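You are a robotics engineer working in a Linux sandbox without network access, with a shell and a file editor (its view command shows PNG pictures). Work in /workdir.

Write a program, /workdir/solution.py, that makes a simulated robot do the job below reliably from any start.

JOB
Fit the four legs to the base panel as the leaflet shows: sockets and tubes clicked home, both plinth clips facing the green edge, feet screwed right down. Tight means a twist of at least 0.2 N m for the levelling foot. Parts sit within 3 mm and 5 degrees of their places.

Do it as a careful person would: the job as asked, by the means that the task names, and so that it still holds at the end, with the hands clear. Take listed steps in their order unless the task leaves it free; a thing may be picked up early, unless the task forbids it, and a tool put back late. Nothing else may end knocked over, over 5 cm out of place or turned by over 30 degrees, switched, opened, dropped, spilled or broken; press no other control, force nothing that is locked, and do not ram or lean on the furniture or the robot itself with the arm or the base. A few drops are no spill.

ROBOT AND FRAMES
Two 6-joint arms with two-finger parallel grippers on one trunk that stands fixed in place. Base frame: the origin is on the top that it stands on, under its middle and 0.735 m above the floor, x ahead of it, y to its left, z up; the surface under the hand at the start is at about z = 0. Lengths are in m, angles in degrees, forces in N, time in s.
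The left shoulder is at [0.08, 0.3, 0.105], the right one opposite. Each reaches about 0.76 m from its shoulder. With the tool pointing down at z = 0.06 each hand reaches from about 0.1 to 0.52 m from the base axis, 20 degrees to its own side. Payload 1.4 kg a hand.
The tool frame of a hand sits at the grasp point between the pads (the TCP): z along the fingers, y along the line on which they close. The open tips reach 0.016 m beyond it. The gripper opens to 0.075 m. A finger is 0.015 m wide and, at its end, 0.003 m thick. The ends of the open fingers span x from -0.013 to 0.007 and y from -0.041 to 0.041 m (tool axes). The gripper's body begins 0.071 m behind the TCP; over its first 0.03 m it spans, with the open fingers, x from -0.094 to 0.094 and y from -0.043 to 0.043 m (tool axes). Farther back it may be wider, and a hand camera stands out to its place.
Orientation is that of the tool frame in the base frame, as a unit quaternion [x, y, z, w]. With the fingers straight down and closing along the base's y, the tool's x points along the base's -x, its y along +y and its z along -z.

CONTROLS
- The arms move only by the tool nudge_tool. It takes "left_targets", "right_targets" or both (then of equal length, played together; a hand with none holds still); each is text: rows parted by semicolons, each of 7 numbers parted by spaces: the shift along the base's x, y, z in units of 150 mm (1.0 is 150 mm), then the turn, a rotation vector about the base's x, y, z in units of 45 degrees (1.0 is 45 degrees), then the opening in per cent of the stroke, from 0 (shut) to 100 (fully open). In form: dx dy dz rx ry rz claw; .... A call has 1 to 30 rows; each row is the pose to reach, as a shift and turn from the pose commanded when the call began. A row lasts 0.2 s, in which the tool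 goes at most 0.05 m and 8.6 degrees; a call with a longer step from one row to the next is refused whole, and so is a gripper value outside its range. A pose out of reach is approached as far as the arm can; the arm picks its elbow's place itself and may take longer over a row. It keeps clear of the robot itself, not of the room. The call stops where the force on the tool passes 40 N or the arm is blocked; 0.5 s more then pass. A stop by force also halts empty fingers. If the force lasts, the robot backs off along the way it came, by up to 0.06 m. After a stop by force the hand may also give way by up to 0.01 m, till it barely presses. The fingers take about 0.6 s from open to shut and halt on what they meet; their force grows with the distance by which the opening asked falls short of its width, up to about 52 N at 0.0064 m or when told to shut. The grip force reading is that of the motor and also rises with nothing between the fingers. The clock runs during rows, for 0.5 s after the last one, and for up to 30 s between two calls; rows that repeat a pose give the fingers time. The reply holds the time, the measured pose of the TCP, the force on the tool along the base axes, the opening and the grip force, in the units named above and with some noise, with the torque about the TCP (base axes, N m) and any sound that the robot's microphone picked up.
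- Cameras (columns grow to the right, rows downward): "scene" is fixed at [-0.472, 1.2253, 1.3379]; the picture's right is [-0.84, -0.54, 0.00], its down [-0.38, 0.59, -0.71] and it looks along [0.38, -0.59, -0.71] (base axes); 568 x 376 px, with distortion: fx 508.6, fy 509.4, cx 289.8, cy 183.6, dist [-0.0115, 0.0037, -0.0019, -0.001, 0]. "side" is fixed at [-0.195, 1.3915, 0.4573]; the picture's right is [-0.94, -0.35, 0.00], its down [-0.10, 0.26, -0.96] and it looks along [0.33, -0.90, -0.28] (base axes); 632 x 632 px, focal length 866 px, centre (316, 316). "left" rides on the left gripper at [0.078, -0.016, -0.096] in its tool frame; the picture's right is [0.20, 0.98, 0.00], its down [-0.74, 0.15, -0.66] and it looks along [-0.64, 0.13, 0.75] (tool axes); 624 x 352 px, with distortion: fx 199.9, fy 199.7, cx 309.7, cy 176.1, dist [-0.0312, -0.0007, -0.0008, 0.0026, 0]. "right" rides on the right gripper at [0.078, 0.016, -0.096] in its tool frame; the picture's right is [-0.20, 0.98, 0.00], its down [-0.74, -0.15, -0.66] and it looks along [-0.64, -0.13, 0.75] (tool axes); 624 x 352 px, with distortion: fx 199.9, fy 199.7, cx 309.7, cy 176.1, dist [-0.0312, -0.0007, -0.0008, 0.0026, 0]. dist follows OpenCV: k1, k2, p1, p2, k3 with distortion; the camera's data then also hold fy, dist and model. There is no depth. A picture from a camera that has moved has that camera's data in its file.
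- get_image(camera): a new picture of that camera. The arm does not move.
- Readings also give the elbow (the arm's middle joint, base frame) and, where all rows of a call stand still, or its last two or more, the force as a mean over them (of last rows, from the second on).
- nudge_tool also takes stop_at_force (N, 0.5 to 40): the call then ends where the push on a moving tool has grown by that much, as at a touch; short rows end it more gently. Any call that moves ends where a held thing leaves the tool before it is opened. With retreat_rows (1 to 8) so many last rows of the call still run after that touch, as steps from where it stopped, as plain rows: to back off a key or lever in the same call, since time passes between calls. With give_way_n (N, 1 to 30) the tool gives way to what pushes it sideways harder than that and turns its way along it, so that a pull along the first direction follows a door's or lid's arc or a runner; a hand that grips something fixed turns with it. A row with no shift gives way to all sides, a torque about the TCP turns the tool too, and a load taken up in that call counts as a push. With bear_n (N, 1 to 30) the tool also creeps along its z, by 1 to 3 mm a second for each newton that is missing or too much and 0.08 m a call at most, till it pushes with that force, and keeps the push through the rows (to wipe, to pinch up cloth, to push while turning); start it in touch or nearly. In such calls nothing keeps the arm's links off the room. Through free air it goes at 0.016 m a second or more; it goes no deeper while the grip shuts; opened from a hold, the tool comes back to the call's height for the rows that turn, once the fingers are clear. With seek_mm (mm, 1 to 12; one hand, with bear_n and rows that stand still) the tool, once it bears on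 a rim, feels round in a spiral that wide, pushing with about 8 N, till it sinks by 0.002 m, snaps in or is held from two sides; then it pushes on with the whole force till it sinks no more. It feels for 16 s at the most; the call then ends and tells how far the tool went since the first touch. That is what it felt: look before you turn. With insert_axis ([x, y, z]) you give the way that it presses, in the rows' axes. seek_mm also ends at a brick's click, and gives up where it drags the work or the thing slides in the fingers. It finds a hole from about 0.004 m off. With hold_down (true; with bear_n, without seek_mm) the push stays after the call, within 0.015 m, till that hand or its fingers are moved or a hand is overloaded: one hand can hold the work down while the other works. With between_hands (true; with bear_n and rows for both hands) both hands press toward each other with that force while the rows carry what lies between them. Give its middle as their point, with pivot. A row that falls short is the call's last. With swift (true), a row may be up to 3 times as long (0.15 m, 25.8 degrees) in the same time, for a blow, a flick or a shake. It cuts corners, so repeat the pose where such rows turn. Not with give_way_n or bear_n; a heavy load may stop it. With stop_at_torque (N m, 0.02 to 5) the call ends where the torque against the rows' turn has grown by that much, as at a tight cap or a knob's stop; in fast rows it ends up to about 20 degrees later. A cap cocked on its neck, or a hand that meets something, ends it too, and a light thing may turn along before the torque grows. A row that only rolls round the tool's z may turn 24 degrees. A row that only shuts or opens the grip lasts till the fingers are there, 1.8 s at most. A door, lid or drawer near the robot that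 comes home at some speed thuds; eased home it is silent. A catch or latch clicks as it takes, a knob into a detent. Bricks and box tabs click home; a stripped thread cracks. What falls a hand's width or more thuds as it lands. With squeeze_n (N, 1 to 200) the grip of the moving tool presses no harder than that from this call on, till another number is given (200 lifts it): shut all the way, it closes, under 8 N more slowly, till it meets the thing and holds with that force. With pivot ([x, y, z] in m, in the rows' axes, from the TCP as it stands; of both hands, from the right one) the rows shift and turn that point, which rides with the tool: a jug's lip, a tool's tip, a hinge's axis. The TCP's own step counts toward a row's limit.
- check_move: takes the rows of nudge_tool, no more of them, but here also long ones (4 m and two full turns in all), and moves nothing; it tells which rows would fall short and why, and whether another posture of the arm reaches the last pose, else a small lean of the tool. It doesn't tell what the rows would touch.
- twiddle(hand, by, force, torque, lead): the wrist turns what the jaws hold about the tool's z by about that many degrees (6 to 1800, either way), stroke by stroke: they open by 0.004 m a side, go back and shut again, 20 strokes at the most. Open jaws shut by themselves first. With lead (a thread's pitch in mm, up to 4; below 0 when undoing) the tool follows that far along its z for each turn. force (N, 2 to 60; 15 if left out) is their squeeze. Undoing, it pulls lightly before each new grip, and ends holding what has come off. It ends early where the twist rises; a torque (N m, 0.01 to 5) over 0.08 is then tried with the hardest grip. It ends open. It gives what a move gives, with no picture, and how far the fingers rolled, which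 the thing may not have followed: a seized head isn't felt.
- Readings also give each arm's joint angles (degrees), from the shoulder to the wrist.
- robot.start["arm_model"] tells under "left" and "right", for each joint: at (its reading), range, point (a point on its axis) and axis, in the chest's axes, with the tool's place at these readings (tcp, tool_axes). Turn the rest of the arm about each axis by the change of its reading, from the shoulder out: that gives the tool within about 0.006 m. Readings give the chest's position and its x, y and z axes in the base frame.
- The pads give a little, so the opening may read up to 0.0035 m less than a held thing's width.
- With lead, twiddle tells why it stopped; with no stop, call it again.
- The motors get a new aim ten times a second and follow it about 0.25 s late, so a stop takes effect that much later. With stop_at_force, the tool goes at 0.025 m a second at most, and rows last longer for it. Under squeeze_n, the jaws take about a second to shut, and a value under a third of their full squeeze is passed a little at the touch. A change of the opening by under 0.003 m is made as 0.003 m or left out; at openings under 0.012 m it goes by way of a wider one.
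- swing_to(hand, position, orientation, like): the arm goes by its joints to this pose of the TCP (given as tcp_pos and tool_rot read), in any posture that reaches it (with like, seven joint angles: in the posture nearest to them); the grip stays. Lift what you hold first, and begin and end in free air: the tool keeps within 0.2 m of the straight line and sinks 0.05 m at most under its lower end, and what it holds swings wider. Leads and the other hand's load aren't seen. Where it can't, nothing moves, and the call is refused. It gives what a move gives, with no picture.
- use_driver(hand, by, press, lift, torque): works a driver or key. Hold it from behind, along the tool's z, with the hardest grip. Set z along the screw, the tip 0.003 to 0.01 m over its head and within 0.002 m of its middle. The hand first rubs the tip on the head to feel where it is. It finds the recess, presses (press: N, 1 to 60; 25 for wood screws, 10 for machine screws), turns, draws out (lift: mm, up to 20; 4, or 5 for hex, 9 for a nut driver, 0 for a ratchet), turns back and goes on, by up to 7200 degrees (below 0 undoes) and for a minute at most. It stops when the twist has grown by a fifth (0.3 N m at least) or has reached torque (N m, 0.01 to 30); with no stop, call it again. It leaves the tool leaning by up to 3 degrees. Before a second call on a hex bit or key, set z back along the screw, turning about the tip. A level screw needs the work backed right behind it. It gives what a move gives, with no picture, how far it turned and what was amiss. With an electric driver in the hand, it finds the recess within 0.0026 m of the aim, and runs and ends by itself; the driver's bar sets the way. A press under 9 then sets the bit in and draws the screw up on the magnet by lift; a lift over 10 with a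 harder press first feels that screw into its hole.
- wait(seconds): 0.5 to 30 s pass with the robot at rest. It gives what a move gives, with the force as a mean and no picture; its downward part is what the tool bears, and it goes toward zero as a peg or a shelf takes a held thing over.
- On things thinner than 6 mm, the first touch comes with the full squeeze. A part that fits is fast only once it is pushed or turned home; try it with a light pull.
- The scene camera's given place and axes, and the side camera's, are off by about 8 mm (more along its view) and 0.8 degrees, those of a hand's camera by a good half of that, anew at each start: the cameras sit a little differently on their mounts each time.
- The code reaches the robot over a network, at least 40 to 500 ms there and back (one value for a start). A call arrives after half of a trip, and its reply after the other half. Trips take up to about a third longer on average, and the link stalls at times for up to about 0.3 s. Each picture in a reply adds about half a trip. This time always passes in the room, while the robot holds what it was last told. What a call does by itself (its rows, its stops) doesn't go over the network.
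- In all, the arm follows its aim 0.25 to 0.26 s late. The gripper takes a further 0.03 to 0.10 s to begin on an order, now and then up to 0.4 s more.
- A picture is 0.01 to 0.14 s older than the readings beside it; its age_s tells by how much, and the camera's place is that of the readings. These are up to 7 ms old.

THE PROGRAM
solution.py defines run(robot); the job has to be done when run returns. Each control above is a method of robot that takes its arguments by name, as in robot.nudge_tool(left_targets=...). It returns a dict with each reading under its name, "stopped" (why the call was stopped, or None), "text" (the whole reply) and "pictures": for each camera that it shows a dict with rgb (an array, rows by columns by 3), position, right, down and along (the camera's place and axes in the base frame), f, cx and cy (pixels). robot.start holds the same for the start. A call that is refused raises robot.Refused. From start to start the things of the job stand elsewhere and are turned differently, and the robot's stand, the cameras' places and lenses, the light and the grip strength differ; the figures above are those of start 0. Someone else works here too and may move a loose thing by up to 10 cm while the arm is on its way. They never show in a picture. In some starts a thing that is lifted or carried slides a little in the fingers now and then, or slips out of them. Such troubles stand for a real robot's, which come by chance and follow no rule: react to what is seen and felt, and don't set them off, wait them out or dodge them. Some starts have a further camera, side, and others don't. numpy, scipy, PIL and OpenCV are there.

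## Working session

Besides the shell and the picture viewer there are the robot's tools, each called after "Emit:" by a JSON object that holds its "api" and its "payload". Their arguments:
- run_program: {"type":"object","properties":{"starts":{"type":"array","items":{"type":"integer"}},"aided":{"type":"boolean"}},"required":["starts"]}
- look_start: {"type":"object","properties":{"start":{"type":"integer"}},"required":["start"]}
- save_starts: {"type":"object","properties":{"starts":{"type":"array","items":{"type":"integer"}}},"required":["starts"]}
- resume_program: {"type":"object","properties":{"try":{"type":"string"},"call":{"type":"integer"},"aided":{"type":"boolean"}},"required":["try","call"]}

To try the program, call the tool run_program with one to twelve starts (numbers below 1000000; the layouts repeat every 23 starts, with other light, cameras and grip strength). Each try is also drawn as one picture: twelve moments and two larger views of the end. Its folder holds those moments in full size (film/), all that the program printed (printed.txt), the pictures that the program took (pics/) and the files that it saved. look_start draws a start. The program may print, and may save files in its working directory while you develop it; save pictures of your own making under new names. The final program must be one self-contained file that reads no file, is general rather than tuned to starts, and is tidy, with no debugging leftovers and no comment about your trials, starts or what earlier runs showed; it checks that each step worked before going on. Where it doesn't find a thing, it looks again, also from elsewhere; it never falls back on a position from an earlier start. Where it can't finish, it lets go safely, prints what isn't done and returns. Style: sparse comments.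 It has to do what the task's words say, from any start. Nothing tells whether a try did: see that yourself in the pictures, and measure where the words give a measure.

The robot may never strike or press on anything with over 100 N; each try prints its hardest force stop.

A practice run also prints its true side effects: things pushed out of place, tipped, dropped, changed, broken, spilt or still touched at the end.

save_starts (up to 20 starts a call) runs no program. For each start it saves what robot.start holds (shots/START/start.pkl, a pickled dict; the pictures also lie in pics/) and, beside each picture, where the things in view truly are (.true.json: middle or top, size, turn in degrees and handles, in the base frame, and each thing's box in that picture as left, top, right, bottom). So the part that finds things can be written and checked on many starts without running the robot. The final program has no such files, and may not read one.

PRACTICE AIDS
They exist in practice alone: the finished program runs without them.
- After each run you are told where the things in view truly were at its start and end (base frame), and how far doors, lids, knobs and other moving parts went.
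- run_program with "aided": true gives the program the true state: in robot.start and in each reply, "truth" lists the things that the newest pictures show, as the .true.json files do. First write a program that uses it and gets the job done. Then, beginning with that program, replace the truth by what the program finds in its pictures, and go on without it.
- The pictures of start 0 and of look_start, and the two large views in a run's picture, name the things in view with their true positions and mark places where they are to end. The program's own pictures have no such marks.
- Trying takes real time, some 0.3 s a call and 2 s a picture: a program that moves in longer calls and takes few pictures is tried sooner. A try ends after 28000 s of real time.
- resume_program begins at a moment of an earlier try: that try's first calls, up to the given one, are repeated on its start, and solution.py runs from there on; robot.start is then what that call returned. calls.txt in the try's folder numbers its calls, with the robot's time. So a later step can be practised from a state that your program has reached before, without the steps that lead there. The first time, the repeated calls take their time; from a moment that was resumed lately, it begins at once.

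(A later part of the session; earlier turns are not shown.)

```bash
cd /workdir/dev; cat arm.py; cat cell.py
```

```text
# Moving an arm

STIFFNESS = np.array([80, 80, 80, 10, 10, 10.0])
STROKE, MOST_OVERREACH = 0.075, 0.124
SUBSETS = [[j for j in range(6) if n >> j & 1] for n in range(1, 64)]
MAST = Shape([(0.03, -0.1, 0.7), (0.052, -0.1, 0.075)])
SHOULDER = Shape([(0.04, -0.11, 0.0)], [([-0.041, -0.105, -0.11], [0.041, 0.105, -0.045])])


def link_balls(at):
    """Balls along the upper arm, the forearm and the wrist."""
    s, e, w, c = (at[..., i:i + 1, :] for i in range(1, 5))
    t = np.linspace(0.25, 1, 4)[:, None]
    return np.concatenate([s + t * (e - s), e + t * (w - e), c], -2)


def elbow_room(hand, Q):
    """How far each row of joints is from where the robot would stop the arm to spare its own body."""
    T, at, _ = chain(hand, Q)
    balls = np.vstack([hand_balls(hand, STROKE)[:-7:3], hand_balls(hand, STROKE)[-7:-2]])
    P, radius = apply(T, balls[:, :3]), balls[:, 3]
    s, upper = at[:, 1:2], at[:, 2:3] - at[:, 1:2]
    t = np.clip(((P - s) * upper).sum(2) / UPPER ** 2, 0, 1)
    least = (np.linalg.norm(P - s - t[..., None] * upper, axis=2) - 0.048 + 0.03 * t - radius).min(1)
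    P, radius = np.concatenate([P, link_balls(at)[:, 4:]], 1), np.r_[radius, [0.04] * 5]
    for shape, origin in ((MAST, 0), *((SHOULDER, arm_base(side)) for side in SIGN)):
        least = np.minimum(least, (shape.distance(P - origin) - radius).min(1))
    return least


class Halted(Exception):
    """A step did not work out."""


class Arm(Linkage):
    def __init__(self, robot, hand, belief):
        super().__init__(hand, belief)
        self.robot, self.opening, self.squeeze, self.heard = robot, STROKE, None, ''
        self.held, self.grasp, self.held_width, self.tries, self.shot = None, None, 0.0, 0, None
        self.q = read_joints(hand, robot.start[hand + '_joint angles'])
        self.aim, self.in_step, self.low = self.q, False, False
        self.take(robot.start)

    def take(self, reply):
        q = read_joints(self.hand, reply[self.hand + '_joint angles'])
        T = fk(self.hand, q)
        J = point_jacobian(self.hand, q, T[:3, 3])[:3]
        q = q + J.T @ np.linalg.solve(J @ J.T + 0.25 ** 2 * np.eye(3), reply[self.hand + '_tcp_pos'] - T[:3, 3])
        step = q - self.q
        self.drift = np.abs(step).max()
        self.moved(q, np.where(np.abs(step) > 2 * DEG, np.tanh((self.aim - q) / (0.1 * DEG)),
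                               np.clip(self.lean + (np.abs(step) > 0.1 * DEG) * step / (0.15 * DEG), -1, 1)))
        self.force = np.array(reply.get(self.hand + '_mean force', reply[self.hand + '_force']), float)
        self.torque = np.array(reply[self.hand + '_torque'], float)
        self.width = reply[self.hand + '_finger_gap']
        self.heard += reply['text']
        self.reply = reply

    def order(self, control, **arguments):
        try:
            return getattr(self.robot, control)(**arguments)
        except self.robot.Refused as why:
            raise Halted('the %s arm was refused: %s' % (self.hand, why))

    def lost_hold(self):
        return self.width < 0.4 * self.held_width

    def wait(self, seconds=0.5):
        self.take(self.robot.wait(seconds=seconds))

    def swing(self, q):
        """Go by an absolute order, which also tells exactly what the arm is aiming at."""
        T = fk(self.hand, q)
        reply = self.order('swing_to', hand=self.hand, position=T[:3, 3].tolist(), orientation=Rot.from_matrix(T[:3, :3]).as_quat().tolist())
        self.aim, self.in_step = q, not reply['stopped']
        self.take(reply)

    def resync(self):
        if not self.in_step and not self.low:
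            self.swing(np.clip(self.q, LOW + DEG, HIGH - DEG))

    def play(self, aims, openings=None, **options):
        """One row for each of these joint aims."""
        openings = [self.opening] * len(aims) if openings is None else openings
        if self.squeeze:
            options['squeeze_n'], self.squeeze = self.squeeze, None
        for i in range(0, len(aims), 30):
            before = self.aim
            T0, T = fk(self.hand, before), fk(self.hand, np.array(aims[i:i + 30]))
            rows = np.c_[(T[:, :3, 3] - T0[:3, 3]) / 0.15, Rot.from_matrix(T[:, :3, :3] @ T0[:3, :3].T).as_rotvec(degrees=True) / 45,
                         np.clip(np.array(openings[i:i + 30]) / STROKE * 100, 0, 100)]
            reply = self.order('nudge_tool', **{self.hand + '_targets': '; '.join(' '.join('%.5f' % v for v in r) for r in rows)}, **options)
            self.aim, self.opening = aims[i + len(T) - 1], openings[i + len(T) - 1]
            self.take(reply)
            short = re.search(r'out of reach.*?row (\d+)', reply['text'])
            if reply['stopped'] or short:
                self.aim, self.in_step = self.q if reply['stopped'] else [before, *aims[i:]][int(short[1]) - 1], False
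                raise Halted('the %s arm: %s' % (self.hand, reply['stopped'] or 'out of reach'))

    def rows(self, aims, speed=1.0):
        """Rows along straight joint paths through the aims."""
        rows, q = [], self.aim
        if not np.isfinite(aims).all():
            raise Halted('the %s arm cannot reach there' % self.hand)
        for goal in aims:
            T = fk(self.hand, np.linspace(q, goal, 41))
            turn = Rot.from_matrix(T[1:, :3, :3] @ np.swapaxes(T[:-1, :3, :3], 1, 2)).magnitude()
            most = max(np.linalg.norm(np.diff(T[:, :3, 3], axis=0), axis=1).max() / 0.048, turn.max() / (8.4 * DEG))
            rows += list(np.linspace(q, goal, 1 + max(1, int(np.ceil(40 * most / speed))))[1:])
            q = goal
        return rows

    def friction(self, q):
        """How far each joint comes to rest behind its aim."""
        weight = np.abs(weight_torque(*chain(self.hand, q)))
        return (np.array([0.27, 0.25, 0.3, 0.6, 0.6, 0.6]) + np.array([0, 0.11, 0.12, 0.45, 0, 0]) * weight) * DEG

    def slack(self, share):
        """The present aim, eased so that no joint is about to slip."""
        band = share * self.friction(self.q)
        return self.q + np.clip(self.aim - self.q, -band, band)

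    def lead(self, path):
        """Aims that make the joints pass along the path in spite of friction."""
        steps = np.diff([self.q, *path], axis=0)
        return [np.clip(q + self.friction(q) * np.tanh(d / (0.4 * DEG)), LOW - DEG, HIGH + DEG) for q, d in zip(path, steps)]

    def follow(self, path, speed=1.0, **options):
        rows = self.rows(self.lead(path), speed)
        self.play(rows + rows[-1:], **options)

    def grip(self, opening, squeeze=None):
        self.squeeze = squeeze
        self.play([self.aim] * 2, [opening] * 2)

    def line(self, start, end, step=0.015):
        """Joint path along the straight line between two true tool poses."""
        d = twist(inv(start) @ end)
        n = int(np.ceil(max(np.linalg.norm(d[:3]) / step, np.linalg.norm(d[3:]) / (8 * DEG), 1)))
        return self.readings_for(np.array([start @ nudge(d * k / n) for k in range(1, n + 1)]))

    def jacobian_at(self, point):
        return point_jacobian(self.hand, self.angles(), apply(inv(self.stand()), point))

    def slide(self, goal, speed=0.4):
        self.follow(self.line(self.pose, goal), speed)

    def align(self, frame, goal, tolerance, hover=None, tries=12):
        """Bring a frame of the hand to the goal, moving the few joints that do it best; gives the number of moves.

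        With hover it stays that much higher, at the place from which the shoulder alone lowers it onto the goal."""
        W = adjoint(pose(goal[:3, :3].T)) / tolerance[:, None]
        for moves in range(tries):
            T = self.pose @ frame
            e, J = np.r_[goal[:3, 3] - T[:3, 3], twist(goal @ inv(T))[3:]], self.jacobian_at(T[:3, 3])
            if hover:
                slide = J[:, 1] / J[2, 1] - np.eye(6)[2]
                e, J = e - slide * e[2] + hover * np.eye(6)[2], J - np.outer(slide, J[2])
            e, J = W @ e, W @ J
            note('  align', e, (self.aim - self.q) / DEG)
            if np.abs(e).max() < 1:
                return moves
            options = []
            for joints in SUBSETS:
                A = J[:, joints]
                d = np.linalg.solve(A.T @ A + np.eye(len(joints)) / (4 * DEG) ** 2, A.T @ e)
                options.append((((e - A @ d) ** 2).sum() + ((A * 0.17 * DEG) ** 2).sum() + ((d / (4 * DEG)) ** 2).sum(), joints, d))
            _, joints, d = min(options, key=lambda o: o[0])
            lag, band = self.aim - self.q, self.friction(self.q)
            aim = self.slack(0.4)
            aim[joints] = self.q[joints] + d + np.sign(d) * np.clip(np.sign(d) * lag[joints], band[joints], 2.2 * band[joints])
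            if margin(aim) < -DEG:
                break
            self.play(self.rows([aim]) + [aim])
        return tries

    def sink(self, point, depth):
        """Lower the point with the shoulder alone."""
        aim = self.slack(0.25)
        self.play([aim])
        aim = aim.copy()
        aim[1] = self.q[1] - depth / self.jacobian_at(point)[2, 1] + self.friction(self.q)[1]
        self.play(self.rows([aim], 0.1) + [aim] * 2)

    def pushing(self, q, point, force, torque=(0, 0, 0)):
        """The aim at which the joints, standing at q, press with this force at the point."""
        J = point_jacobian(self.hand, q + self.sag(q), apply(inv(self.stand()), point))
        return q + J.T @ np.r_[force, torque] / STIFFNESS

    def bear(self, q, point, force, speed=0.2):
        """Press down toward the joints q, but no harder than the robot allows; gives the force that was asked."""
        aims = np.linspace(self.q, self.pushing(q, point, -force * EZ), 41)
        k = np.flatnonzero(self.allowed(aims, self.q)).max(initial=0)
        self.play(self.rows([aims[k]], speed) + [aims[k]] * 2)
        return force * k / 40

    def allowed(self, aims, q, most=MOST_OVERREACH):
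        """Which aims the robot accepts while the joints are held at q."""
        near = np.linalg.norm(fk(self.hand, aims)[:, :3, 3] - fk(self.hand, q)[..., :3, 3], axis=1) < most
        return near & (elbow_room(self.hand, aims) > 0.002) & (margin(aims) > -1.5 * DEG)

    def look(self):
        for _ in range(3):
            self.wait()
            if self.drift < 0.17 * DEG:
                break
        shot = Shot(self.robot.get_image(camera=self.hand)['pictures'][self.hand])
        shot.arm, shot.joints = self, (self.q, self.lean)
        unsure = np.sqrt(np.diag(self.belief.P)[self.slot][self.MOUNT][:3].max())
        for P in (finger_points(self.width, -1), finger_points(self.width, 1), rail_points(self.width) - [0, 0, 0.008]):
            shot.hide(apply(inv(self.mount), P), int(2 + 2500 * unsure))
        self.shot = shot
        return shot


# Looking round

FIRST_VIEWS = np.array([[25, -10, 100, 75, 40, -90], [0, 0, 85, 75, 40, -90], [-30, -5, 95, 75, 40, -90], [-35, -20, 100, 70, 0, 0]]) * DEG
PARKED = np.array([95, -15, 100, 80, 0, 0]) * DEG
COUNT = {'socket': 4, 'tube': 4, 'clip': 2, 'foot': 4}


def mirrored(arm, q):
    return q * np.array([-1, 1, 1, 1, -1, -1]) ** (arm.hand == 'right')


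def sight(shot, C, cells):
    """How well a camera at each of the poses C sees each spot of the table."""
    Q = apply(inv(C), np.c_[cells, np.full(len(cells), 0.02)])
    d2 = (Q ** 2).sum(-1)
    return shot.sees(Q.reshape(-1, 3), 15).reshape(d2.shape) * (C[..., 2, 3, None] ** 2 / d2) ** 3 / d2


class Cell(Room):
    def __init__(self, robot):
        self.belief, self.rng, self.last_seen = Belief(), np.random.default_rng(0), {}
        super().__init__([Arm(robot, hand, self.belief) for hand in SIGN])

    def travel(self, arm, goal, opening=None):
        if not np.isfinite(goal).all():
            raise Halted('the %s arm cannot reach there' % arm.hand)
        arm.resync()
        if opening is not None and abs(opening - arm.opening) > 0.002:
            arm.grip(opening)
        path = self.route(arm, goal, self.rng) or self.route(arm, goal, self.rng, room=0.006)
        note('travel', arm.hand, goal / DEG, path and len(path))
        if path is None:
            raise Halted('the %s arm found no clear way' % arm.hand)
        arm.follow(path, 0.9)

    def park(self, arm):
        if np.abs(arm.q - mirrored(arm, PARKED)).max() > 10 * DEG:
            self.travel(arm, mirrored(arm, PARKED))

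    def clear_for(self, arm):
        self.park(next(a for a in self.arms if a is not arm))

    def match(self, shot, things):
        """Learn from where the picture shows these things; gives their fits."""
        arm, fits = shot.arm, {}
        now = arm.q, arm.lean
        if shot.joints[0] is not arm.q:
            arm.moved(*shot.joints)
        for thing in things:
            if np.linalg.norm(thing.pose[:3, 3] - arm.camera[:3, 3]) < 0.6:
                fit = fits[thing] = Fit(shot, arm, thing, [o for o in self.parts if o is not thing], self.rng)
                if fit.sound:
                    self.belief.learn(fit.A, fit.H, fit.g)
        note('fits', shot, fits)
        if now[0] is not arm.q:
            arm.moved(*now)
        return fits

    def views(self, shots):
        out = []
        for shot in shots:
            now = shot.arm.q, shot.arm.lean
            shot.arm.moved(*shot.joints)
            out.append((shot, shot.arm.camera))
            shot.arm.moved(*now)
        return out

    def calibrate(self, arm, shots):
        """Find the panel in the pictures and tie the arm's geometry to it."""
        guesses = [(*panel_guess(shot, C), shot, C) for shot, C in self.views(shots)]
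        now = arm.q, arm.lean
        for score, T, shot, C in sorted(guesses, key=lambda g: -g[0]):
            if score > 1.2:
                if self.panel is None:
                    self.panel = Thing('panel', T)
                    self.belief.join(self.panel, spread(0.05, 0.0002, 0.02, 8))
                arm.moved(*shot.joints)
                H, back = np.diag(spread(0.012, 0.015, 6, 4) ** -2.0), inv(self.panel.T)
                self.belief.learn(adjoint(back) @ (self.panel.jacobian() - arm.jacobian(camera=True)), H, H @ twist(back @ arm.camera @ inv(C) @ T))
                arm.moved(*now)
                if any(fit.sound for fit in self.match(shot, [self.panel]).values()):
                    return sum(fit.sound for other in shots if other is not shot for fit in self.match(other, [self.panel]).values()) > 0
        return False

    def scan(self, arm, cells, shots, most, need):
        """Take more pictures until these spots of the table are well seen."""
        Q = mirrored(arm, self.rng.uniform([-70, -25, 45, 45, -45, -110], [115, 55, 125, 84, 45, 110], (9000, 6)) * DEG)
        T = arm.frames(Q)[0]
        C = T @ arm.mount
        keep = np.flatnonzero((C[:, 2, 2] < -0.8) & (C[:, 2, 3] < 0.36) & (T[:, 2, 3] > 0.15))[:900]
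        gains = sight(arm.shot, C[keep], cells)
        seen = sum(sight(shot, camera, cells) for shot, camera in self.views(shots)) + np.zeros(len(cells))
        for _ in range(most):
            gain = (np.sqrt(np.minimum(seen + gains, need)) - np.sqrt(np.minimum(seen, need))).mean(1) / np.sqrt(need)
            if gain.max() < 0.03:
                break
            for i in np.argsort(0.02 * np.abs(Q[keep] - arm.q).max(1) - gain / gain.max() * 0.2)[:60]:
                if self.clearance(arm, Q[keep[i]][None], arm.opening)[0] > 0.03 and self.route(arm, Q[keep[i]], self.rng):
                    self.travel(arm, Q[keep[i]])
                    shots.append(arm.look())
                    self.match(shots[-1], [self.panel])
                    seen += gains[i]
                    break

    def add(self, kind, T):
        part = Thing(kind, T)
        self.belief.join(part, part.unrest())
        self.parts.append(part)
        return part

    def drop(self, part):
        """Forget a part that is not where it was thought to be."""
        self.last_seen[part.kind] = part.pose[:2, 3]
        self.parts.remove(part)
        self.belief.members.remove(part)

    def missing(self, kind):
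        return COUNT[kind] - sum(p.kind == kind for p in self.parts)

    def over_panel(self):
        return np.abs(self.on_panel(GRID)).max(0) < 0.14

    def take_stock(self, views, area):
        """Check the loose parts in this area against the views, and add those that are new."""
        for part in [p for p in self.parts if p.parent is None and area[cell_of(p.T[:2, 3])]]:
            score = judge(best_views(views, part.T[:3, 3]), part.kind, part.T, [p for p in self.parts if p is not part], spread(0.002, 0, 0, 3), self.rng)[0]
            if 0 != score < 0.45:
                note('gone', part.kind, part.T[:3, 3], score)
                self.drop(part)
        for part in self.parts:
            area = area & (np.linalg.norm(GRID[:, :, None] - beads(part.kind, part.pose)[0][:, :2], axis=3).min(2) > 0.028)
        new = []
        for score, kind, T in detect(views, area, PANEL_TOP * self.over_panel(), self.parts, self.rng):
            note('found', kind, score, T[:3, 3], T[:3, 2])
            if self.missing(kind) and all(clearance(kind, T, p.kind, p.pose) > -0.012 for p in self.parts):
                new.append(self.add(kind, T))
        return new

    def search(self, kind):
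        """Look for a missing part, first near where one was last seen, then all over the table."""
        centre = self.last_seen.get(kind)
        for radius in (0.14, 0.3, 1.0) if centre is not None else (1.0, 1.0):
            distance = np.linalg.norm(GRID - (self.panel.T[:2, 3] if centre is None else centre), axis=2)
            area, shots = (self.table() | self.over_panel()) & (distance < radius), []
            nearest = np.linalg.norm(GRID - arm_base('left')[:2], axis=2) < np.linalg.norm(GRID - arm_base('right')[:2], axis=2) + 0.05
            for arm, share in zip(self.arms, (area & nearest, area & ~nearest)):
                if share.sum() > 0.2 * area.sum():
                    self.clear_for(arm)
                    self.scan(arm, GRID[::8, ::8][share[::8, ::8]], shots, 3 + int(4 * radius), 14.0)
            new = self.take_stock(self.views(shots), area)
            for shot in shots:
                self.match(shot, new)
            if not self.missing(kind):
                return

    def survey(self):
        shots = []
        for arm in self.arms:
            T = fk(arm.hand, arm.q)
            arm.swing(ik(arm.hand, shift((0.14 - T[2, 3]) * EZ) @ T))
        for arm in self.arms:
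            own = []
            for q in [*FIRST_VIEWS, *(FIRST_VIEWS[::-1] + np.array([-12, 0, 0, 0, 0, 10]) * DEG)]:
                self.travel(arm, mirrored(arm, q), 0.0)
                own.append(arm.look())
                if len(own) % len(FIRST_VIEWS) == 0 and self.calibrate(arm, own):
                    break
            else:
                raise Halted('the panel was not found')
            shots += own
            v = -SIGN[arm.hand] * self.on_panel(GRID)[1]
            self.scan(arm, GRID[::8, ::8][(self.table() & (v > 0) & (v < 0.52))[::8, ::8]], shots, 6, 9.0)
            self.park(arm)
        views = self.views(shots)
        self.litter = litter(views, self.over_panel())
        self.take_stock(views, self.table())
        for arm in self.arms:
            self.belief.reset(arm.slot, 0.5 * arm.doubt)
        self.belief.reset(self.panel.slot, spread(0.002, 0.0002, 0.02, 0.5))
        for shot in shots:
            self.match(shot, [self.panel] + self.parts)
        self.floor = 0.0

    def observe(self, arm, first=(), without=None):
        """Take a picture and bring all that it shows up to date."""
        shot = arm.look()
        rest = sorted((p for p in self.parts if p not in first and p is not without), key=lambda p: np.linalg.norm(p.pose[:3, 3] - arm.camera[:3, 3]))
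        return self.match(shot, [self.panel, *rest[:8], *first])

    def viewpoints(self, arm, part, taken):
        """Joints from which the camera has the part in plain sight from the front, with their costs."""
        azimuth, tilt, gap, u, v = self.rng.uniform([-120, -25, 0.14, 0.15, 0.12], [120, 50, 0.28, 0.85, 0.6], (4000, 5)).T
        R, rays = tool_rot(azimuth * DEG, tilt * DEG), unit(arm.shot.rays(np.c_[u * arm.shot.w, v * arm.shot.h]))
        toward = -np.einsum('nij,nj->ni', R @ arm.mount[:3, :3], rays)
        Q = arm.readings_for(pose(R, part.pose[:3, 3] + gap[:, None] * toward - R @ arm.mount[:3, 3]))
        bearing = unit(toward[:, :2])
        cost = 0.1 * np.abs(Q - arm.q).max(1) + 4 * gap + 0.5 * bearing[:, 0] + 0.6 * np.abs(toward[:, 2] - 0.6) + sum(2 * np.maximum(bearing @ b - 0.6, 0) for b in taken)
        whole = arm.shot.sees(((gap[:, None] * rays)[:, None] + 0.04 * ring(8)).reshape(-1, 3)).reshape(-1, 8).all(1)
        keep = np.flatnonzero((margin(Q) > 6 * DEG) & (toward[:, 2] > 0.3) & (toward[:, 2] < 0.85) & whole)
        keep = keep[np.argsort(cost[keep])[:150]]
        keep = keep[self.clearance(arm, Q[keep], STROKE) > 0.02] if len(keep) else keep
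        return [(cost[i], arm, Q[i], bearing[i]) for i in keep]

    def inspect(self, part, count):
        """Bring a hand's camera to up to count viewpoints of a part on the panel, one after another; yields that arm."""
        taken = []
        for _ in range(count):
            for _, arm, q, bearing in sorted((v for arm in self.arms for v in self.viewpoints(arm, part, taken)), key=lambda v: v[0]):
                back = inv(arm.frames(q)[0] @ arm.mount)
                if len(outline(arm.shot, part.shape, back @ part.pose, [(o.shape, back @ o.pose) for o in self.parts if o is not part]).Q) > 25:
                    self.clear_for(arm)
                    self.travel(arm, q)
                    taken.append(bearing)
                    yield arm
                    break
```

```bash
cd /workdir/dev; cat plan.py room.py shapes.py world.py
```

```text
# Choosing grasps

class Grasp:
    """The tool's pose in a part's frame, and the part's width between the pads."""

    def __init__(self, width, height, tilt, turn=0, back=0.0, ahead=0.0, aside=0.0, gape=0.02, cost=0.0):
        self.T = shift(ahead * EX) @ pose(rz(turn * DEG)) @ pose(tool_rot(0, tilt * DEG), [-back, aside, height])
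        self.width, self.opening, self.cost, self.tilt = width, min(width + gape, STROKE), cost, tilt
        self.by_wall = aside != 0


GRASPS = {'socket': [Grasp(0.043, 0.015, t, cost=(t < 0 or t > 45) * 2.0) for t in (-60, -45, -30, -15, 0, 10, 20, 30, 45, 60)],
          'tube': [Grasp(0.031, 0.038, t) for t in (0, 15, 30, 45)] +
                  [Grasp(w, h, t, back=np.sign(t) * 0.005, gape=0.016, cost=c + extra) for w, h, extra in ((0.034, 0.002, 0), (0.031, 0.036, 2))
                   for t, c in ((60, 0), (70, 1), (90, 2), (-45, 0), (-55, 1), (-70, 2), (-90, 2), (-125, 2), (115, 2))],
          'clip': [Grasp(0.042, 0.012, t, turn + off, gape=0.016, cost=abs(off) / 10) for turn in (0, 180) for off in (0, -22, 22) for t in (-20, 0, 15, 30, 45)] +
                  [Grasp(0.056, 0.012, t, turn, ahead=0.007) for turn in (90, -90) for t in (-20, 0, 15, 30, 45)] +
                  [Grasp(0.0075, 0.013, t, side * turn, back=0.0065, aside=side * 0.0172, gape=0.017, cost=3) for side in (-1, 1) for turn in range(-10, 191, 25) for t in (10, 30)],
          'foot': [Grasp(0.0574, 0.017, t, cost=(t < 0) * 2.0) for t in (-30, -15, 0, 10, 20, 30, 40, 50)]}
RESTS = {'socket': [pose(rz(a) @ ry(27.5 * DEG), 0.022 * EZ) for a in np.arange(0, 360, 90) * DEG],
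         'tube': [shift(0.0535 * EZ)] + [pose(rz(a) @ ry(np.pi / 2), 0.017 * EZ) for a in np.arange(0, 360, 45) * DEG],
         'clip': [pose(rz(a), 0.009 * EZ) for a in np.arange(0, 360, 30) * DEG],
         'foot': [shift(0.021 * EZ)]}
TURNS = pose(rz(np.arange(0, 360, 10) * DEG))
NEVER, REGRASP = 1000.0, 12.0


def raised(T, by):
    return shift(by * EZ) @ T


def backed(T, by):
    """The tool pose drawn back, half upward and half along the fingers."""
    return shift(by * unit(EZ - T[..., :3, 2])) @ T


def stances(room, arm, kind, poses, hold, opening, skip, low=0.0, high=0.03, push=0.0):
    """The cost of having the tool at hold in the frame of a part, for each of its poses and each turn about its axis."""
    tool = np.array(poses)[:, None] @ TURNS[:1 if kind == 'clip' else None] @ hold
    cost = np.full(tool.shape[:2], NEVER)
    ok = (np.abs(tool[..., 2, 1]) < 0.55) & (tool[..., 2, 2] < -0.25)
    Q = arm.readings_for(np.array([raised(tool[ok], low), raised(tool[ok], high), backed(raised(tool[ok], low), 0.055)]))
    spare = margin(Q).min(0)
    Q, spare, ok[ok] = Q[:, spare > 0], spare[spare > 0], spare > 0
    if ok.any():
        gap = room.clearance(arm, Q.reshape(-1, 6), opening, skip=skip, resting=True).reshape(3, -1).min(0)
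        T, at, axes = chain(arm.hand, Q[0])
        levers = np.cross(axes, T[:, None, :3, 3] - at)[:, 3:, 2]
        cramped = (np.maximum(0.016 - gap, 0) / 0.005) ** 2 + (np.maximum(14 * DEG - spare, 0) / (6 * DEG)) ** 2 + 20 * ((gap < 0.002) | (spare < 3 * DEG))
        awkward = ((levers / 0.06) ** 2).sum(1) * (0.05 + push) + 0.2 * Q[0, :, 5] ** 2 + (T[:, 2, 1] / 0.25) ** 2
        cost[ok] = np.where(gap < -0.002, NEVER, cramped + awkward)
    return cost


def pick_costs(room, arm, part, grasp, poses=None, push=0.0):
    return grasp.cost + stances(room, arm, part.kind, [part.pose] if poses is None else poses, grasp.T, grasp.opening, [part, *part.below], push=push)


def seat_costs(room, arm, part, grasp, seat, hold=None, low=None):
    return NEVER * grasp.by_wall + stances(room, arm, part.kind, [seat.pose], grasp.T if hold is None else hold, grasp.opening, [part, *seat.below],
                                           seat.release if low is None else low, seat.entry + 0.025, seat.push)[0]


def sweep(costs):
    """The longest run of usable turns: the angle at its anticlockwise end, and its length."""
    ok = np.tile(costs < 20, 2)
    runs = [min(np.argmin(np.r_[ok[k + len(costs):k:-1], False]), 18) for k in range(len(costs))]
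    k = int(np.argmax([n - 0.01 * np.roll(costs, -k - 1)[::-1][:n].sum() for k, n in enumerate(runs)]))
    return k * 10 * DEG, (runs[k] - 1) * 10 * DEG


def resting_places(room, part):
    """Poses in which the part could be put down for a fresh grip: mid-panel, and on bare table before each arm."""
    cells = GRID[::8, ::8]
    others = np.vstack([beads(p.kind, p.pose)[0][:, :2] for p in room.parts if p is not part] + [np.ones(2)])
    free = np.minimum(np.linalg.norm(cells[..., None, :] - others, axis=3).min(2) - 0.03, room.litter[::8, ::8] + 0.02)
    spots = [room.panel.T[:3, 3]] if np.linalg.norm(others - room.panel.T[:2, 3], axis=1).min() > 0.1 else []
    for arm in room.arms:
        reach = np.linalg.norm(cells - arm_base(arm.hand)[:2], axis=2)
        score = np.where(room.table(0.07)[::8, ::8], np.minimum(free, 0.1) - 0.2 * np.abs(reach - 0.33), 0)
        for _ in range(2):
            at = np.unravel_index(score.argmax(), score.shape)
            if free[at] > (0.065 if part.kind == 'tube' else 0.045) and score[at] > 0:
                spots.append(np.r_[cells[at], 0])
            score[np.linalg.norm(cells - cells[at], axis=2) < 0.12] = 0
    return np.array([shift(p) @ rest for p in spots for rest in RESTS[part.kind]]).reshape(-1, 4, 4)


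def detours(room, part, ways, direct):
    """Resting places with the cost still to come from each, and that cost for each way of holding the part."""
    poses = resting_places(room, part)
    there = np.array([pick_costs(room, arm, part, grasp, poses).min(1) for arm, grasp in ways])
    to_go, rest = direct, None
    for _ in range(3):
        rest = (there + to_go[:, None]).min(0, initial=NEVER) + REGRASP
        to_go = np.minimum(direct, (there + rest).min(1, initial=NEVER))
    return poses, rest, to_go


# Keeping clear

LEAFLET = Shape(boxes=[([0, -0.205, -0.02], [0.025, 0.215, 0.305]), ([0, -0.14, -0.02], [0.1, 0.15, 0.26]), ([0, -1.0, -0.02], [0.1, -0.54, 0.33])])
LEAFLET_ON_PANEL = pose(ry(20 * DEG), [0.162, 0, -PANEL_TOP])
SURROUNDINGS = Shape(boxes=[([0.37, -2, -0.1], [1, 2, 0.22]), ([-0.2, -1.2, -0.1], [0.16, -0.64, 0.05]), ([-0.3, 0.8, -0.1], [0.4, 1.3, 0.3])])

def part_balls(kind):
    shape = SHAPES[kind]
    P = [r * ring(10) + z * EZ for r, z0, z1 in shape.cylinders for z in np.linspace(z0, z1, 2 + int((z1 - z0) / 0.025))]
    P += [np.array(np.meshgrid(*box.T)).reshape(3, -1).T for box in shape.boxes]
    return np.c_[np.vstack(P), np.zeros(len(np.vstack(P)))]


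class Room:
    def __init__(self, arms):
        self.arms, self.panel, self.parts, self.floor = arms, None, [], 0.11
        self.litter = np.ones(GRID.shape[:2], np.float32)

    def on_panel(self, grid):
        return np.moveaxis((grid - self.panel.T[:2, 3]) @ self.panel.T[:2, :2], -1, 0)

    def table(self, inset=0.0):
        """The cells round the panel where loose parts may lie."""
        u, v = self.on_panel(GRID)
        inside = (u < 0.35 - inset) & (np.abs(v) < 0.6 - 2 * inset) & (GRID[..., 0] > 0.02 + 2 * inset)
        return inside & ~((u > 0.14 - inset) & (np.abs(v) < 0.2 + inset)) & (np.maximum(np.abs(u), np.abs(v)) > 0.145 + inset)

    def clearance(self, arm, Q, opening, load=None, skip=(), resting=False):
        """Least distance of the hand and forearm from anything for each row of joints; load is (kind, pose in the hand)."""
        T, at = arm.frames(np.asarray(Q))
        balls = hand_balls(arm.hand, opening)
        if load:
            carried = part_balls(load[0])
            balls = np.vstack([balls, np.c_[apply(load[1], carried[:, :3]), carried[:, 3]]])
        P = np.concatenate([link_balls(at)[:, 4:], apply(T, balls[:, :3])], 1)
        radius = np.r_[[0.04] * 5, balls[:, 3]]
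        scale = np.where(radius == 0, 4.0 if resting else 1.0, 1.0)
        D = np.minimum(scale * (P[..., 2] - self.floor), np.hypot(self.litter[cell_of(P[..., :2])], scale * np.maximum(P[..., 2] - PANEL_TOP, 0)))
        things = [(MAST, np.eye(4)), (SHOULDER, shift(arm_base(arm.hand)))] if load else []
        if self.panel:
            things += [(SURROUNDINGS, self.panel.T), (LEAFLET, self.panel.T @ LEAFLET_ON_PANEL)]
        for shape, U in things:
            D = np.minimum(D, shape.distance(apply(inv(U), P)))
        for part in self.parts:
            if part not in skip and part is not arm.held:
                U = part.pose
                near = ((P - U[:3, 3]) ** 2).sum(2) < 0.13 ** 2
                D[near] = np.minimum(D[near], part.shape.distance(apply(inv(U), P[near])))
        least = (D - radius).min(1)
        other = next(a for a in self.arms if a is not arm)
        U, joints = other.frames(other.q)
        centres = np.vstack([link_balls(joints), apply(U, np.array([[-0.04, 0, -0.11], [-0.03, 0, -0.04], [0.05, 0, -0.1], [0, 0, 0]]))])
        few = np.r_[np.arange(5), np.arange(5, P.shape[1], 5), np.flatnonzero(radius > 0.02)]
        least = np.minimum(least, (np.linalg.norm(P[:, few, None] - centres, axis=3).min(2) - radius[few]).min(1) - 0.085)
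        return np.minimum(least, elbow_room(arm.hand, np.asarray(Q)) - 0.004)

    def route(self, arm, goal, rng, start=None, opening=None, room=0.02):
        """Joint waypoints to the goal that keep clear of everything, or None."""
        start = arm.q if start is None else start
        load = arm.held and (arm.held.kind, arm.held.T)
        opening = max(arm.width, arm.opening) if opening is None else opening
        ends = self.clearance(arm, [start, goal], opening, load)

        def free(a, b):
            n = 2 + int(np.abs((b - a) * [0.5, 0.5, 0.45, 0.25, 0.2, 0.12]).sum() / 0.025)
            Q = np.linspace(a, b, n + 1)
            tcp = fk(arm.hand, Q)[:, :3, 3]
            need = np.min([c - 0.003 + 12 * room * np.linalg.norm(tcp - fk(arm.hand, q)[:3, 3], axis=1) for c, q in zip(ends, (start, goal))], 0)
            return all((self.clearance(arm, Q[k], opening, load) > np.minimum(need[k], room)).all() for k in (slice(2, None, 4), slice(None)) if len(Q[k]))

        def lifted(q, by):
            return np.clip(q - by * np.array([0, 1, 0.3, -0.3, 0, 0]), LOW + 3 * DEG, HIGH - 3 * DEG)

        if free(start, goal):
            return [goal]
        for by in np.array([8, 16, 25, 36, 50]) * DEG:
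            for path in ([lifted((start + goal) / 2, by)], [lifted(start, by)], [lifted(goal, by)], [lifted(start, by), lifted(goal, by)]):
                if all(free(a, b) for a, b in zip([start, *path], [*path, goal])):
                    return [*path, goal]
        trees = [[[start]], [[goal]]]
        for i in range(300):
            via = np.clip(lifted(start + rng.uniform(-0.1, 1.1) * (goal - start), rng.uniform(0, 45) * DEG) + rng.normal(0, 18 * DEG, 6),
                          LOW + 4 * DEG, HIGH - 4 * DEG)
            if self.clearance(arm, [via], opening, load)[0] < room:
                continue
            linked = []
            for tree in trees:
                near = [p for p in [tree[0], min(tree, key=lambda p: np.abs(p[-1] - via).sum())] if free(p[-1], via)]
                if near:
                    tree.append(near[0] + [via])
                    linked.append(tree[-1])
            if len(linked) == 2:
                return linked[0][1:] + linked[1][-2::-1]
        return None


class Panel(Shape):
    """Origin in the middle of the top face; the green edge is at -x."""
    holes = np.array([[x, y, 0] for x in (-0.09, 0.09) for y in (-0.085, 0.085)])
    bias = 0.0

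    def __init__(self):
        green, back, side = -0.126, 0.14, 0.132
        super().__init__(boxes=[([-back, -side, -0.018], [back, side, 0])])
        c = ring(20)
        parts = [stroke([green, -side, 0], [green, side, 0], 70, EX), stroke([back, -side, 0], [back, side, 0], 60, -EX)]
        parts += [stroke([green, s * side, 0], [back, s * side, 0], 60, -s * EY) for s in (-1, 1)]
        parts += [(h + 0.0077 * c, np.cross(EZ, c), c) for h in self.holes]
        self.lines = [np.vstack(v).astype(float) for v in zip(*parts)]

    def edges(self, eye, step):
        return self.lines


class Clip(Shape):
    """Origin in the middle of the ring; the plate faces +x. It is grey, and its top face is the brightest."""
    bias, contrast, bore, dark = 0.0, 0.05, 0.0178, False

    def __init__(self, rim=0.0213, neck=0.007, inner=0.031, outer=0.035, wing=0.0235, top=0.009):
        super().__init__([(rim, -top, top)], [([rim - 0.002, -neck, -top], [inner, neck, top]), ([inner, -wing, -top], [outer, wing, top])])
        c = ring(30)
        k = c[(c[:, 0] < 0) | (np.abs(c[:, 1]) * rim > neck + 0.002)]
        parts = [(self.bore * c, np.cross(EZ, c), c), (rim * k, np.cross(EZ, k), -k), stroke([outer, -wing, 0], [outer, wing, 0], 14, -EX)]
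        for s in (-1, 1):
            parts += [stroke([inner, s * (neck + 0.001), 0], [inner, s * wing, 0], 5, EX), stroke([rim, s * neck, 0], [inner, s * neck, 0], 4, -s * EY)]
        self.lines = [np.vstack(v).astype(float) for v in zip(*parts)]

    def edges(self, eye, step):
        (rim, _, top), (low, high) = self.cylinders[0], self.boxes[1]
        P, T, N = self.lines
        facing = (((eye - P) * N).sum(1) < 0)[:, None]
        parts = [(P + top * EZ, T, N * facing), ((P - top * EZ)[facing[:, 0]], T[facing[:, 0]], 0 * N[facing[:, 0]])]
        corners = [np.array([x, y, 0]) for x in (low[0], high[0]) for y in (low[1], high[1])]
        corners += [rim * rz(np.arctan2(eye[1], eye[0]) + s * np.arccos(min(rim / np.hypot(*eye[:2]), 1)))[:, 0] for s in (-1, 1)]
        parts += [stroke(c - 0.8 * top * EZ, c + 0.8 * top * EZ, 5, 0 * EZ) for c in corners if np.hypot(*eye[:2]) > 0.4 * eye[2]]
        P, T, N = (np.vstack(v) for v in zip(*parts))
        free = self.depth(eye, P - eye, -0.0001) > 1
        return P[free], T[free], N[free]


SHAPES = {'panel': Panel(), 'clip': Clip(),
          'socket': Shape([(0.007, -0.022, -0.010), (0.029, -0.010, -0.0055), (0.0215, -0.0055, 0.022)]),
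          'tube': Shape([(0.017, -0.0535, 0.02), (0.0151, 0.02, 0.0535)]),
          'foot': Shape([(0.0205, -0.021, 0.009), (0.0287, 0.009, 0.021)])}


# What is known of the arms and the parts

class Belief:
    """One covariance over the errors of both arms' geometry and of the places of all things."""
    size = 80 + 6 * 40

    def __init__(self):
        self.P = np.zeros((self.size, self.size))
        self.members = []

    def join(self, member, sigma):
        taken = np.zeros(self.size + 1, bool)
        for m in self.members:
            taken[m.slot] = True
        start = next(i for i in range(self.size) if not taken[i:i + len(sigma)].any())
        member.slot, member.belief = slice(start, start + len(sigma)), self
        self.members.append(member)
        self.reset(member.slot, sigma)

    def reset(self, slot, sigma):
        self.P[slot], self.P[:, slot] = 0, 0
        self.P[slot, slot] = np.diag(np.square(sigma))

    def learn(self, A, H, g):
        """Take in a measurement of A @ error, with information matrix H and gradient g."""
        PA = self.P @ A.T
        M = np.linalg.inv(np.eye(len(H)) + H @ A @ PA)
        self.P -= PA @ M @ H @ PA.T
        self.P = (self.P + self.P.T) / 2
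        step = PA @ M @ g
        for m in self.members:
            m.correct(step[m.slot])


def spread(xy, z, tilt, yaw):
    return np.array([xy, xy, z, tilt * DEG, tilt * DEG, yaw * DEG])


class Thing:
    """A part, placed in the frame of its parent: the room (None), another thing or a hand."""

    def __init__(self, kind, T, parent=None):
        self.kind, self.shape, self.T, self.parent, self.below, self.presses = kind, SHAPES[kind], T, parent, [], 0

    @property
    def pose(self):
        return self.T if self.parent is None else self.parent.pose @ self.T

    def correct(self, d):
        if d.any():
            self.T = pose(nudge(d)[:3, :3] @ self.T[:3, :3], self.T[:3, 3] + d[:3])

    def jacobian(self):
        J = np.zeros((6, Belief.size)) if self.parent is None else self.parent.jacobian()
        J[:, self.slot] = adjoint((np.eye(4) if self.parent is None else self.parent.pose) @ shift(self.T[:3, 3]))
        return J

    def unrest(self):
        """How far a part that lies loose may be from its guessed pose."""
        return spread(0.003, 0.0004, 1.5 if 0.1 < abs(self.T[2, 2]) < 0.98 else 0.3, 5)

    def loosen(self, sigma):
        self.belief.P[self.slot, self.slot] += np.diag(np.square(sigma))

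    def attach(self, parent):
        """From now on the thing moves with this parent."""
        before, T = self.jacobian(), self.pose
        self.parent, self.T = parent, T if parent is None else inv(parent.pose) @ T
        after = self.jacobian()
        own = after[:, self.slot].copy()
        after[:, self.slot] = 0
        A, P = np.linalg.solve(own, before - after), self.belief.P
        rows = A @ P
        P[self.slot], P[:, self.slot] = rows, rows.T
        P[self.slot, self.slot] = rows @ A.T

    def bind(self, rows, misses, sigmas):
        """Take it as measured that rows @ (shift and turn in the parent's frame) = misses."""
        A = np.zeros((len(rows), Belief.size))
        A[:, self.slot] = rows
        H = np.diag(np.array(sigmas) ** -2.0)
        self.belief.learn(A, H, H @ misses)


class Linkage:
    """Where a hand and its camera truly are, given the joint readings."""
    OFFSET, LASH, FLEX, JITTER, BASE, MOUNT = (slice(a, b) for a, b in ((0, 6), (6, 12), (12, 18), (18, 24), (24, 30), (30, 36)))
    JITTER_SIGMA = np.array([0.06, 0.05, 0.05, 0.1, 0.08, 0.08]) * DEG

    def __init__(self, hand, belief):
        self.hand = hand
        self.x = np.r_[np.zeros(6), np.array([-0.14, -0.04, -0.02, -0.02, -0.08, -0.05, 0, 0.04, 0.05, 0.45, 0.45, 0]) * DEG,
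                       np.zeros(18)]
        self.doubt = np.r_[np.array([0.8, 0.8, 0.8, 2.2, 1.6, 3, *[0.05] * 6, 0, 0.03, 0.03, 0.25, 0.25, 0]) * DEG,
                           self.JITTER_SIGMA, spread(0.006, 0.003, 0.8, 0), spread(0.003, 0.003, 0.3, 0.3)]
        belief.join(self, self.doubt)
        self.q, self.lean, self.load = np.zeros(6), np.zeros(6), np.zeros(6)

    def correct(self, d):
        self.x += d

    def moved(self, q, lean):
        self.q, self.lean = q, lean
        self.x[self.JITTER] = 0
        self.belief.reset(slice(self.slot.start + self.JITTER.start, self.slot.start + self.JITTER.stop), self.JITTER_SIGMA)

    def stand(self):
        b = shift(arm_base(self.hand))
        return b @ nudge(self.x[self.BASE]) @ inv(b)

    def sag(self, q):
        return self.x[self.OFFSET] + self.x[self.FLEX] * weight_torque(*chain(self.hand, q))

    def angles(self):
        return self.q + self.sag(self.q) + self.x[self.LASH] * self.lean + self.x[self.JITTER] + self.x[self.FLEX] * self.load

    @property
    def pose(self):
        return self.stand() @ fk(self.hand, self.angles())

    @property
    def mount(self):
        return camera_mount(self.hand) @ nudge(self.x[self.MOUNT])

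    @property
    def camera(self):
        return self.pose @ self.mount

    def readings_for(self, T):
        """The joint readings at which the tool truly is at T."""
        q = ik(self.hand, inv(self.stand()) @ T)
        return q - self.sag(q - self.x[self.OFFSET])

    def frames(self, q):
        """The true tool pose and joint places for the readings q."""
        T, at, _ = chain(self.hand, q + self.sag(q))
        return self.stand() @ T, apply(self.stand(), at)

    def jacobian(self, camera=False):
        T, at, axes = chain(self.hand, self.angles())
        turn = adjoint(self.stand()) @ np.r_[np.cross(at, axes).T, axes.T]
        J = np.zeros((6, Belief.size))
        J[:, self.slot] = np.c_[turn, turn * self.lean, turn * (weight_torque(T, at, axes) + self.load), turn,
                                adjoint(shift(arm_base(self.hand))), adjoint(self.camera) * camera]
        return J


def covariance_root(S):
    w, V = np.linalg.eigh(S)
    return V * np.sqrt(np.maximum(w, 0))


class Fit:
    """The best match of a thing's outline in one picture, within what is known of its place."""

    def __init__(self, shot, link, thing, others, rng):
        self.quality, self.count, self.sound = 0.0, 0, False
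        C = inv(link.camera)
        X = C @ thing.pose
        rest = [(o.shape, C @ o.pose) for o in others]
        e = outline(shot, thing.shape, X, rest)
        if len(e.Q) < 12:
            return
        self.A = adjoint(C) @ (thing.jacobian() - link.jacobian(camera=True))
        S = self.A @ link.belief.P @ self.A.T
        L = covariance_root(S)
        z = np.zeros(6)
        if ((e.J @ L) ** 2).sum(1).mean() > 1.3 ** 2:
            z = L @ search([e.group(L, 70, thing.shape.contrast)], rng)[0]
        for reach, scale in ((3.0, 1.5), (2.5, 1.0), (2.0, 0.7), (2.0, 0.6)):
            e = outline(shot, thing.shape, nudge(z) @ X, rest)
            if len(e.Q) < 12:
                return
            off, rise = e.find(reach)
            off += thing.shape.bias
            w = np.minimum(rise / 0.12, 1) ** 2 / (1 + (off / scale) ** 2) ** 2
            w /= 0.3 ** 2 * (1 + w.sum() / 30)
            J = np.c_[e.J, np.ones(len(w))]
            H, g = J.T @ (J * w[:, None]), J.T @ (w * off)
            H[6, 6] += 1 / 0.15 ** 2
            self.H = H[:6, :6] - np.outer(H[:6, 6], H[:6, 6]) / H[6, 6]
            self.g = g[:6] - H[:6, 6] * g[6] / H[6, 6] + self.H @ z
            pull = np.linalg.solve(np.eye(6) + self.H @ S, self.g)
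            last, z = z, S @ pull
        good = (rise > 0.04) & (np.abs(off - e.J @ (z - last)) < 0.8)
        self.edges, self.good, self.count, self.quality, self.surprise = e, good, len(good), good.mean(), np.sqrt(max(pull @ z, 0))
        self.sound = self.count > (30 if thing.kind == 'panel' else 15) and self.quality > 0.6 and self.surprise < 5
```

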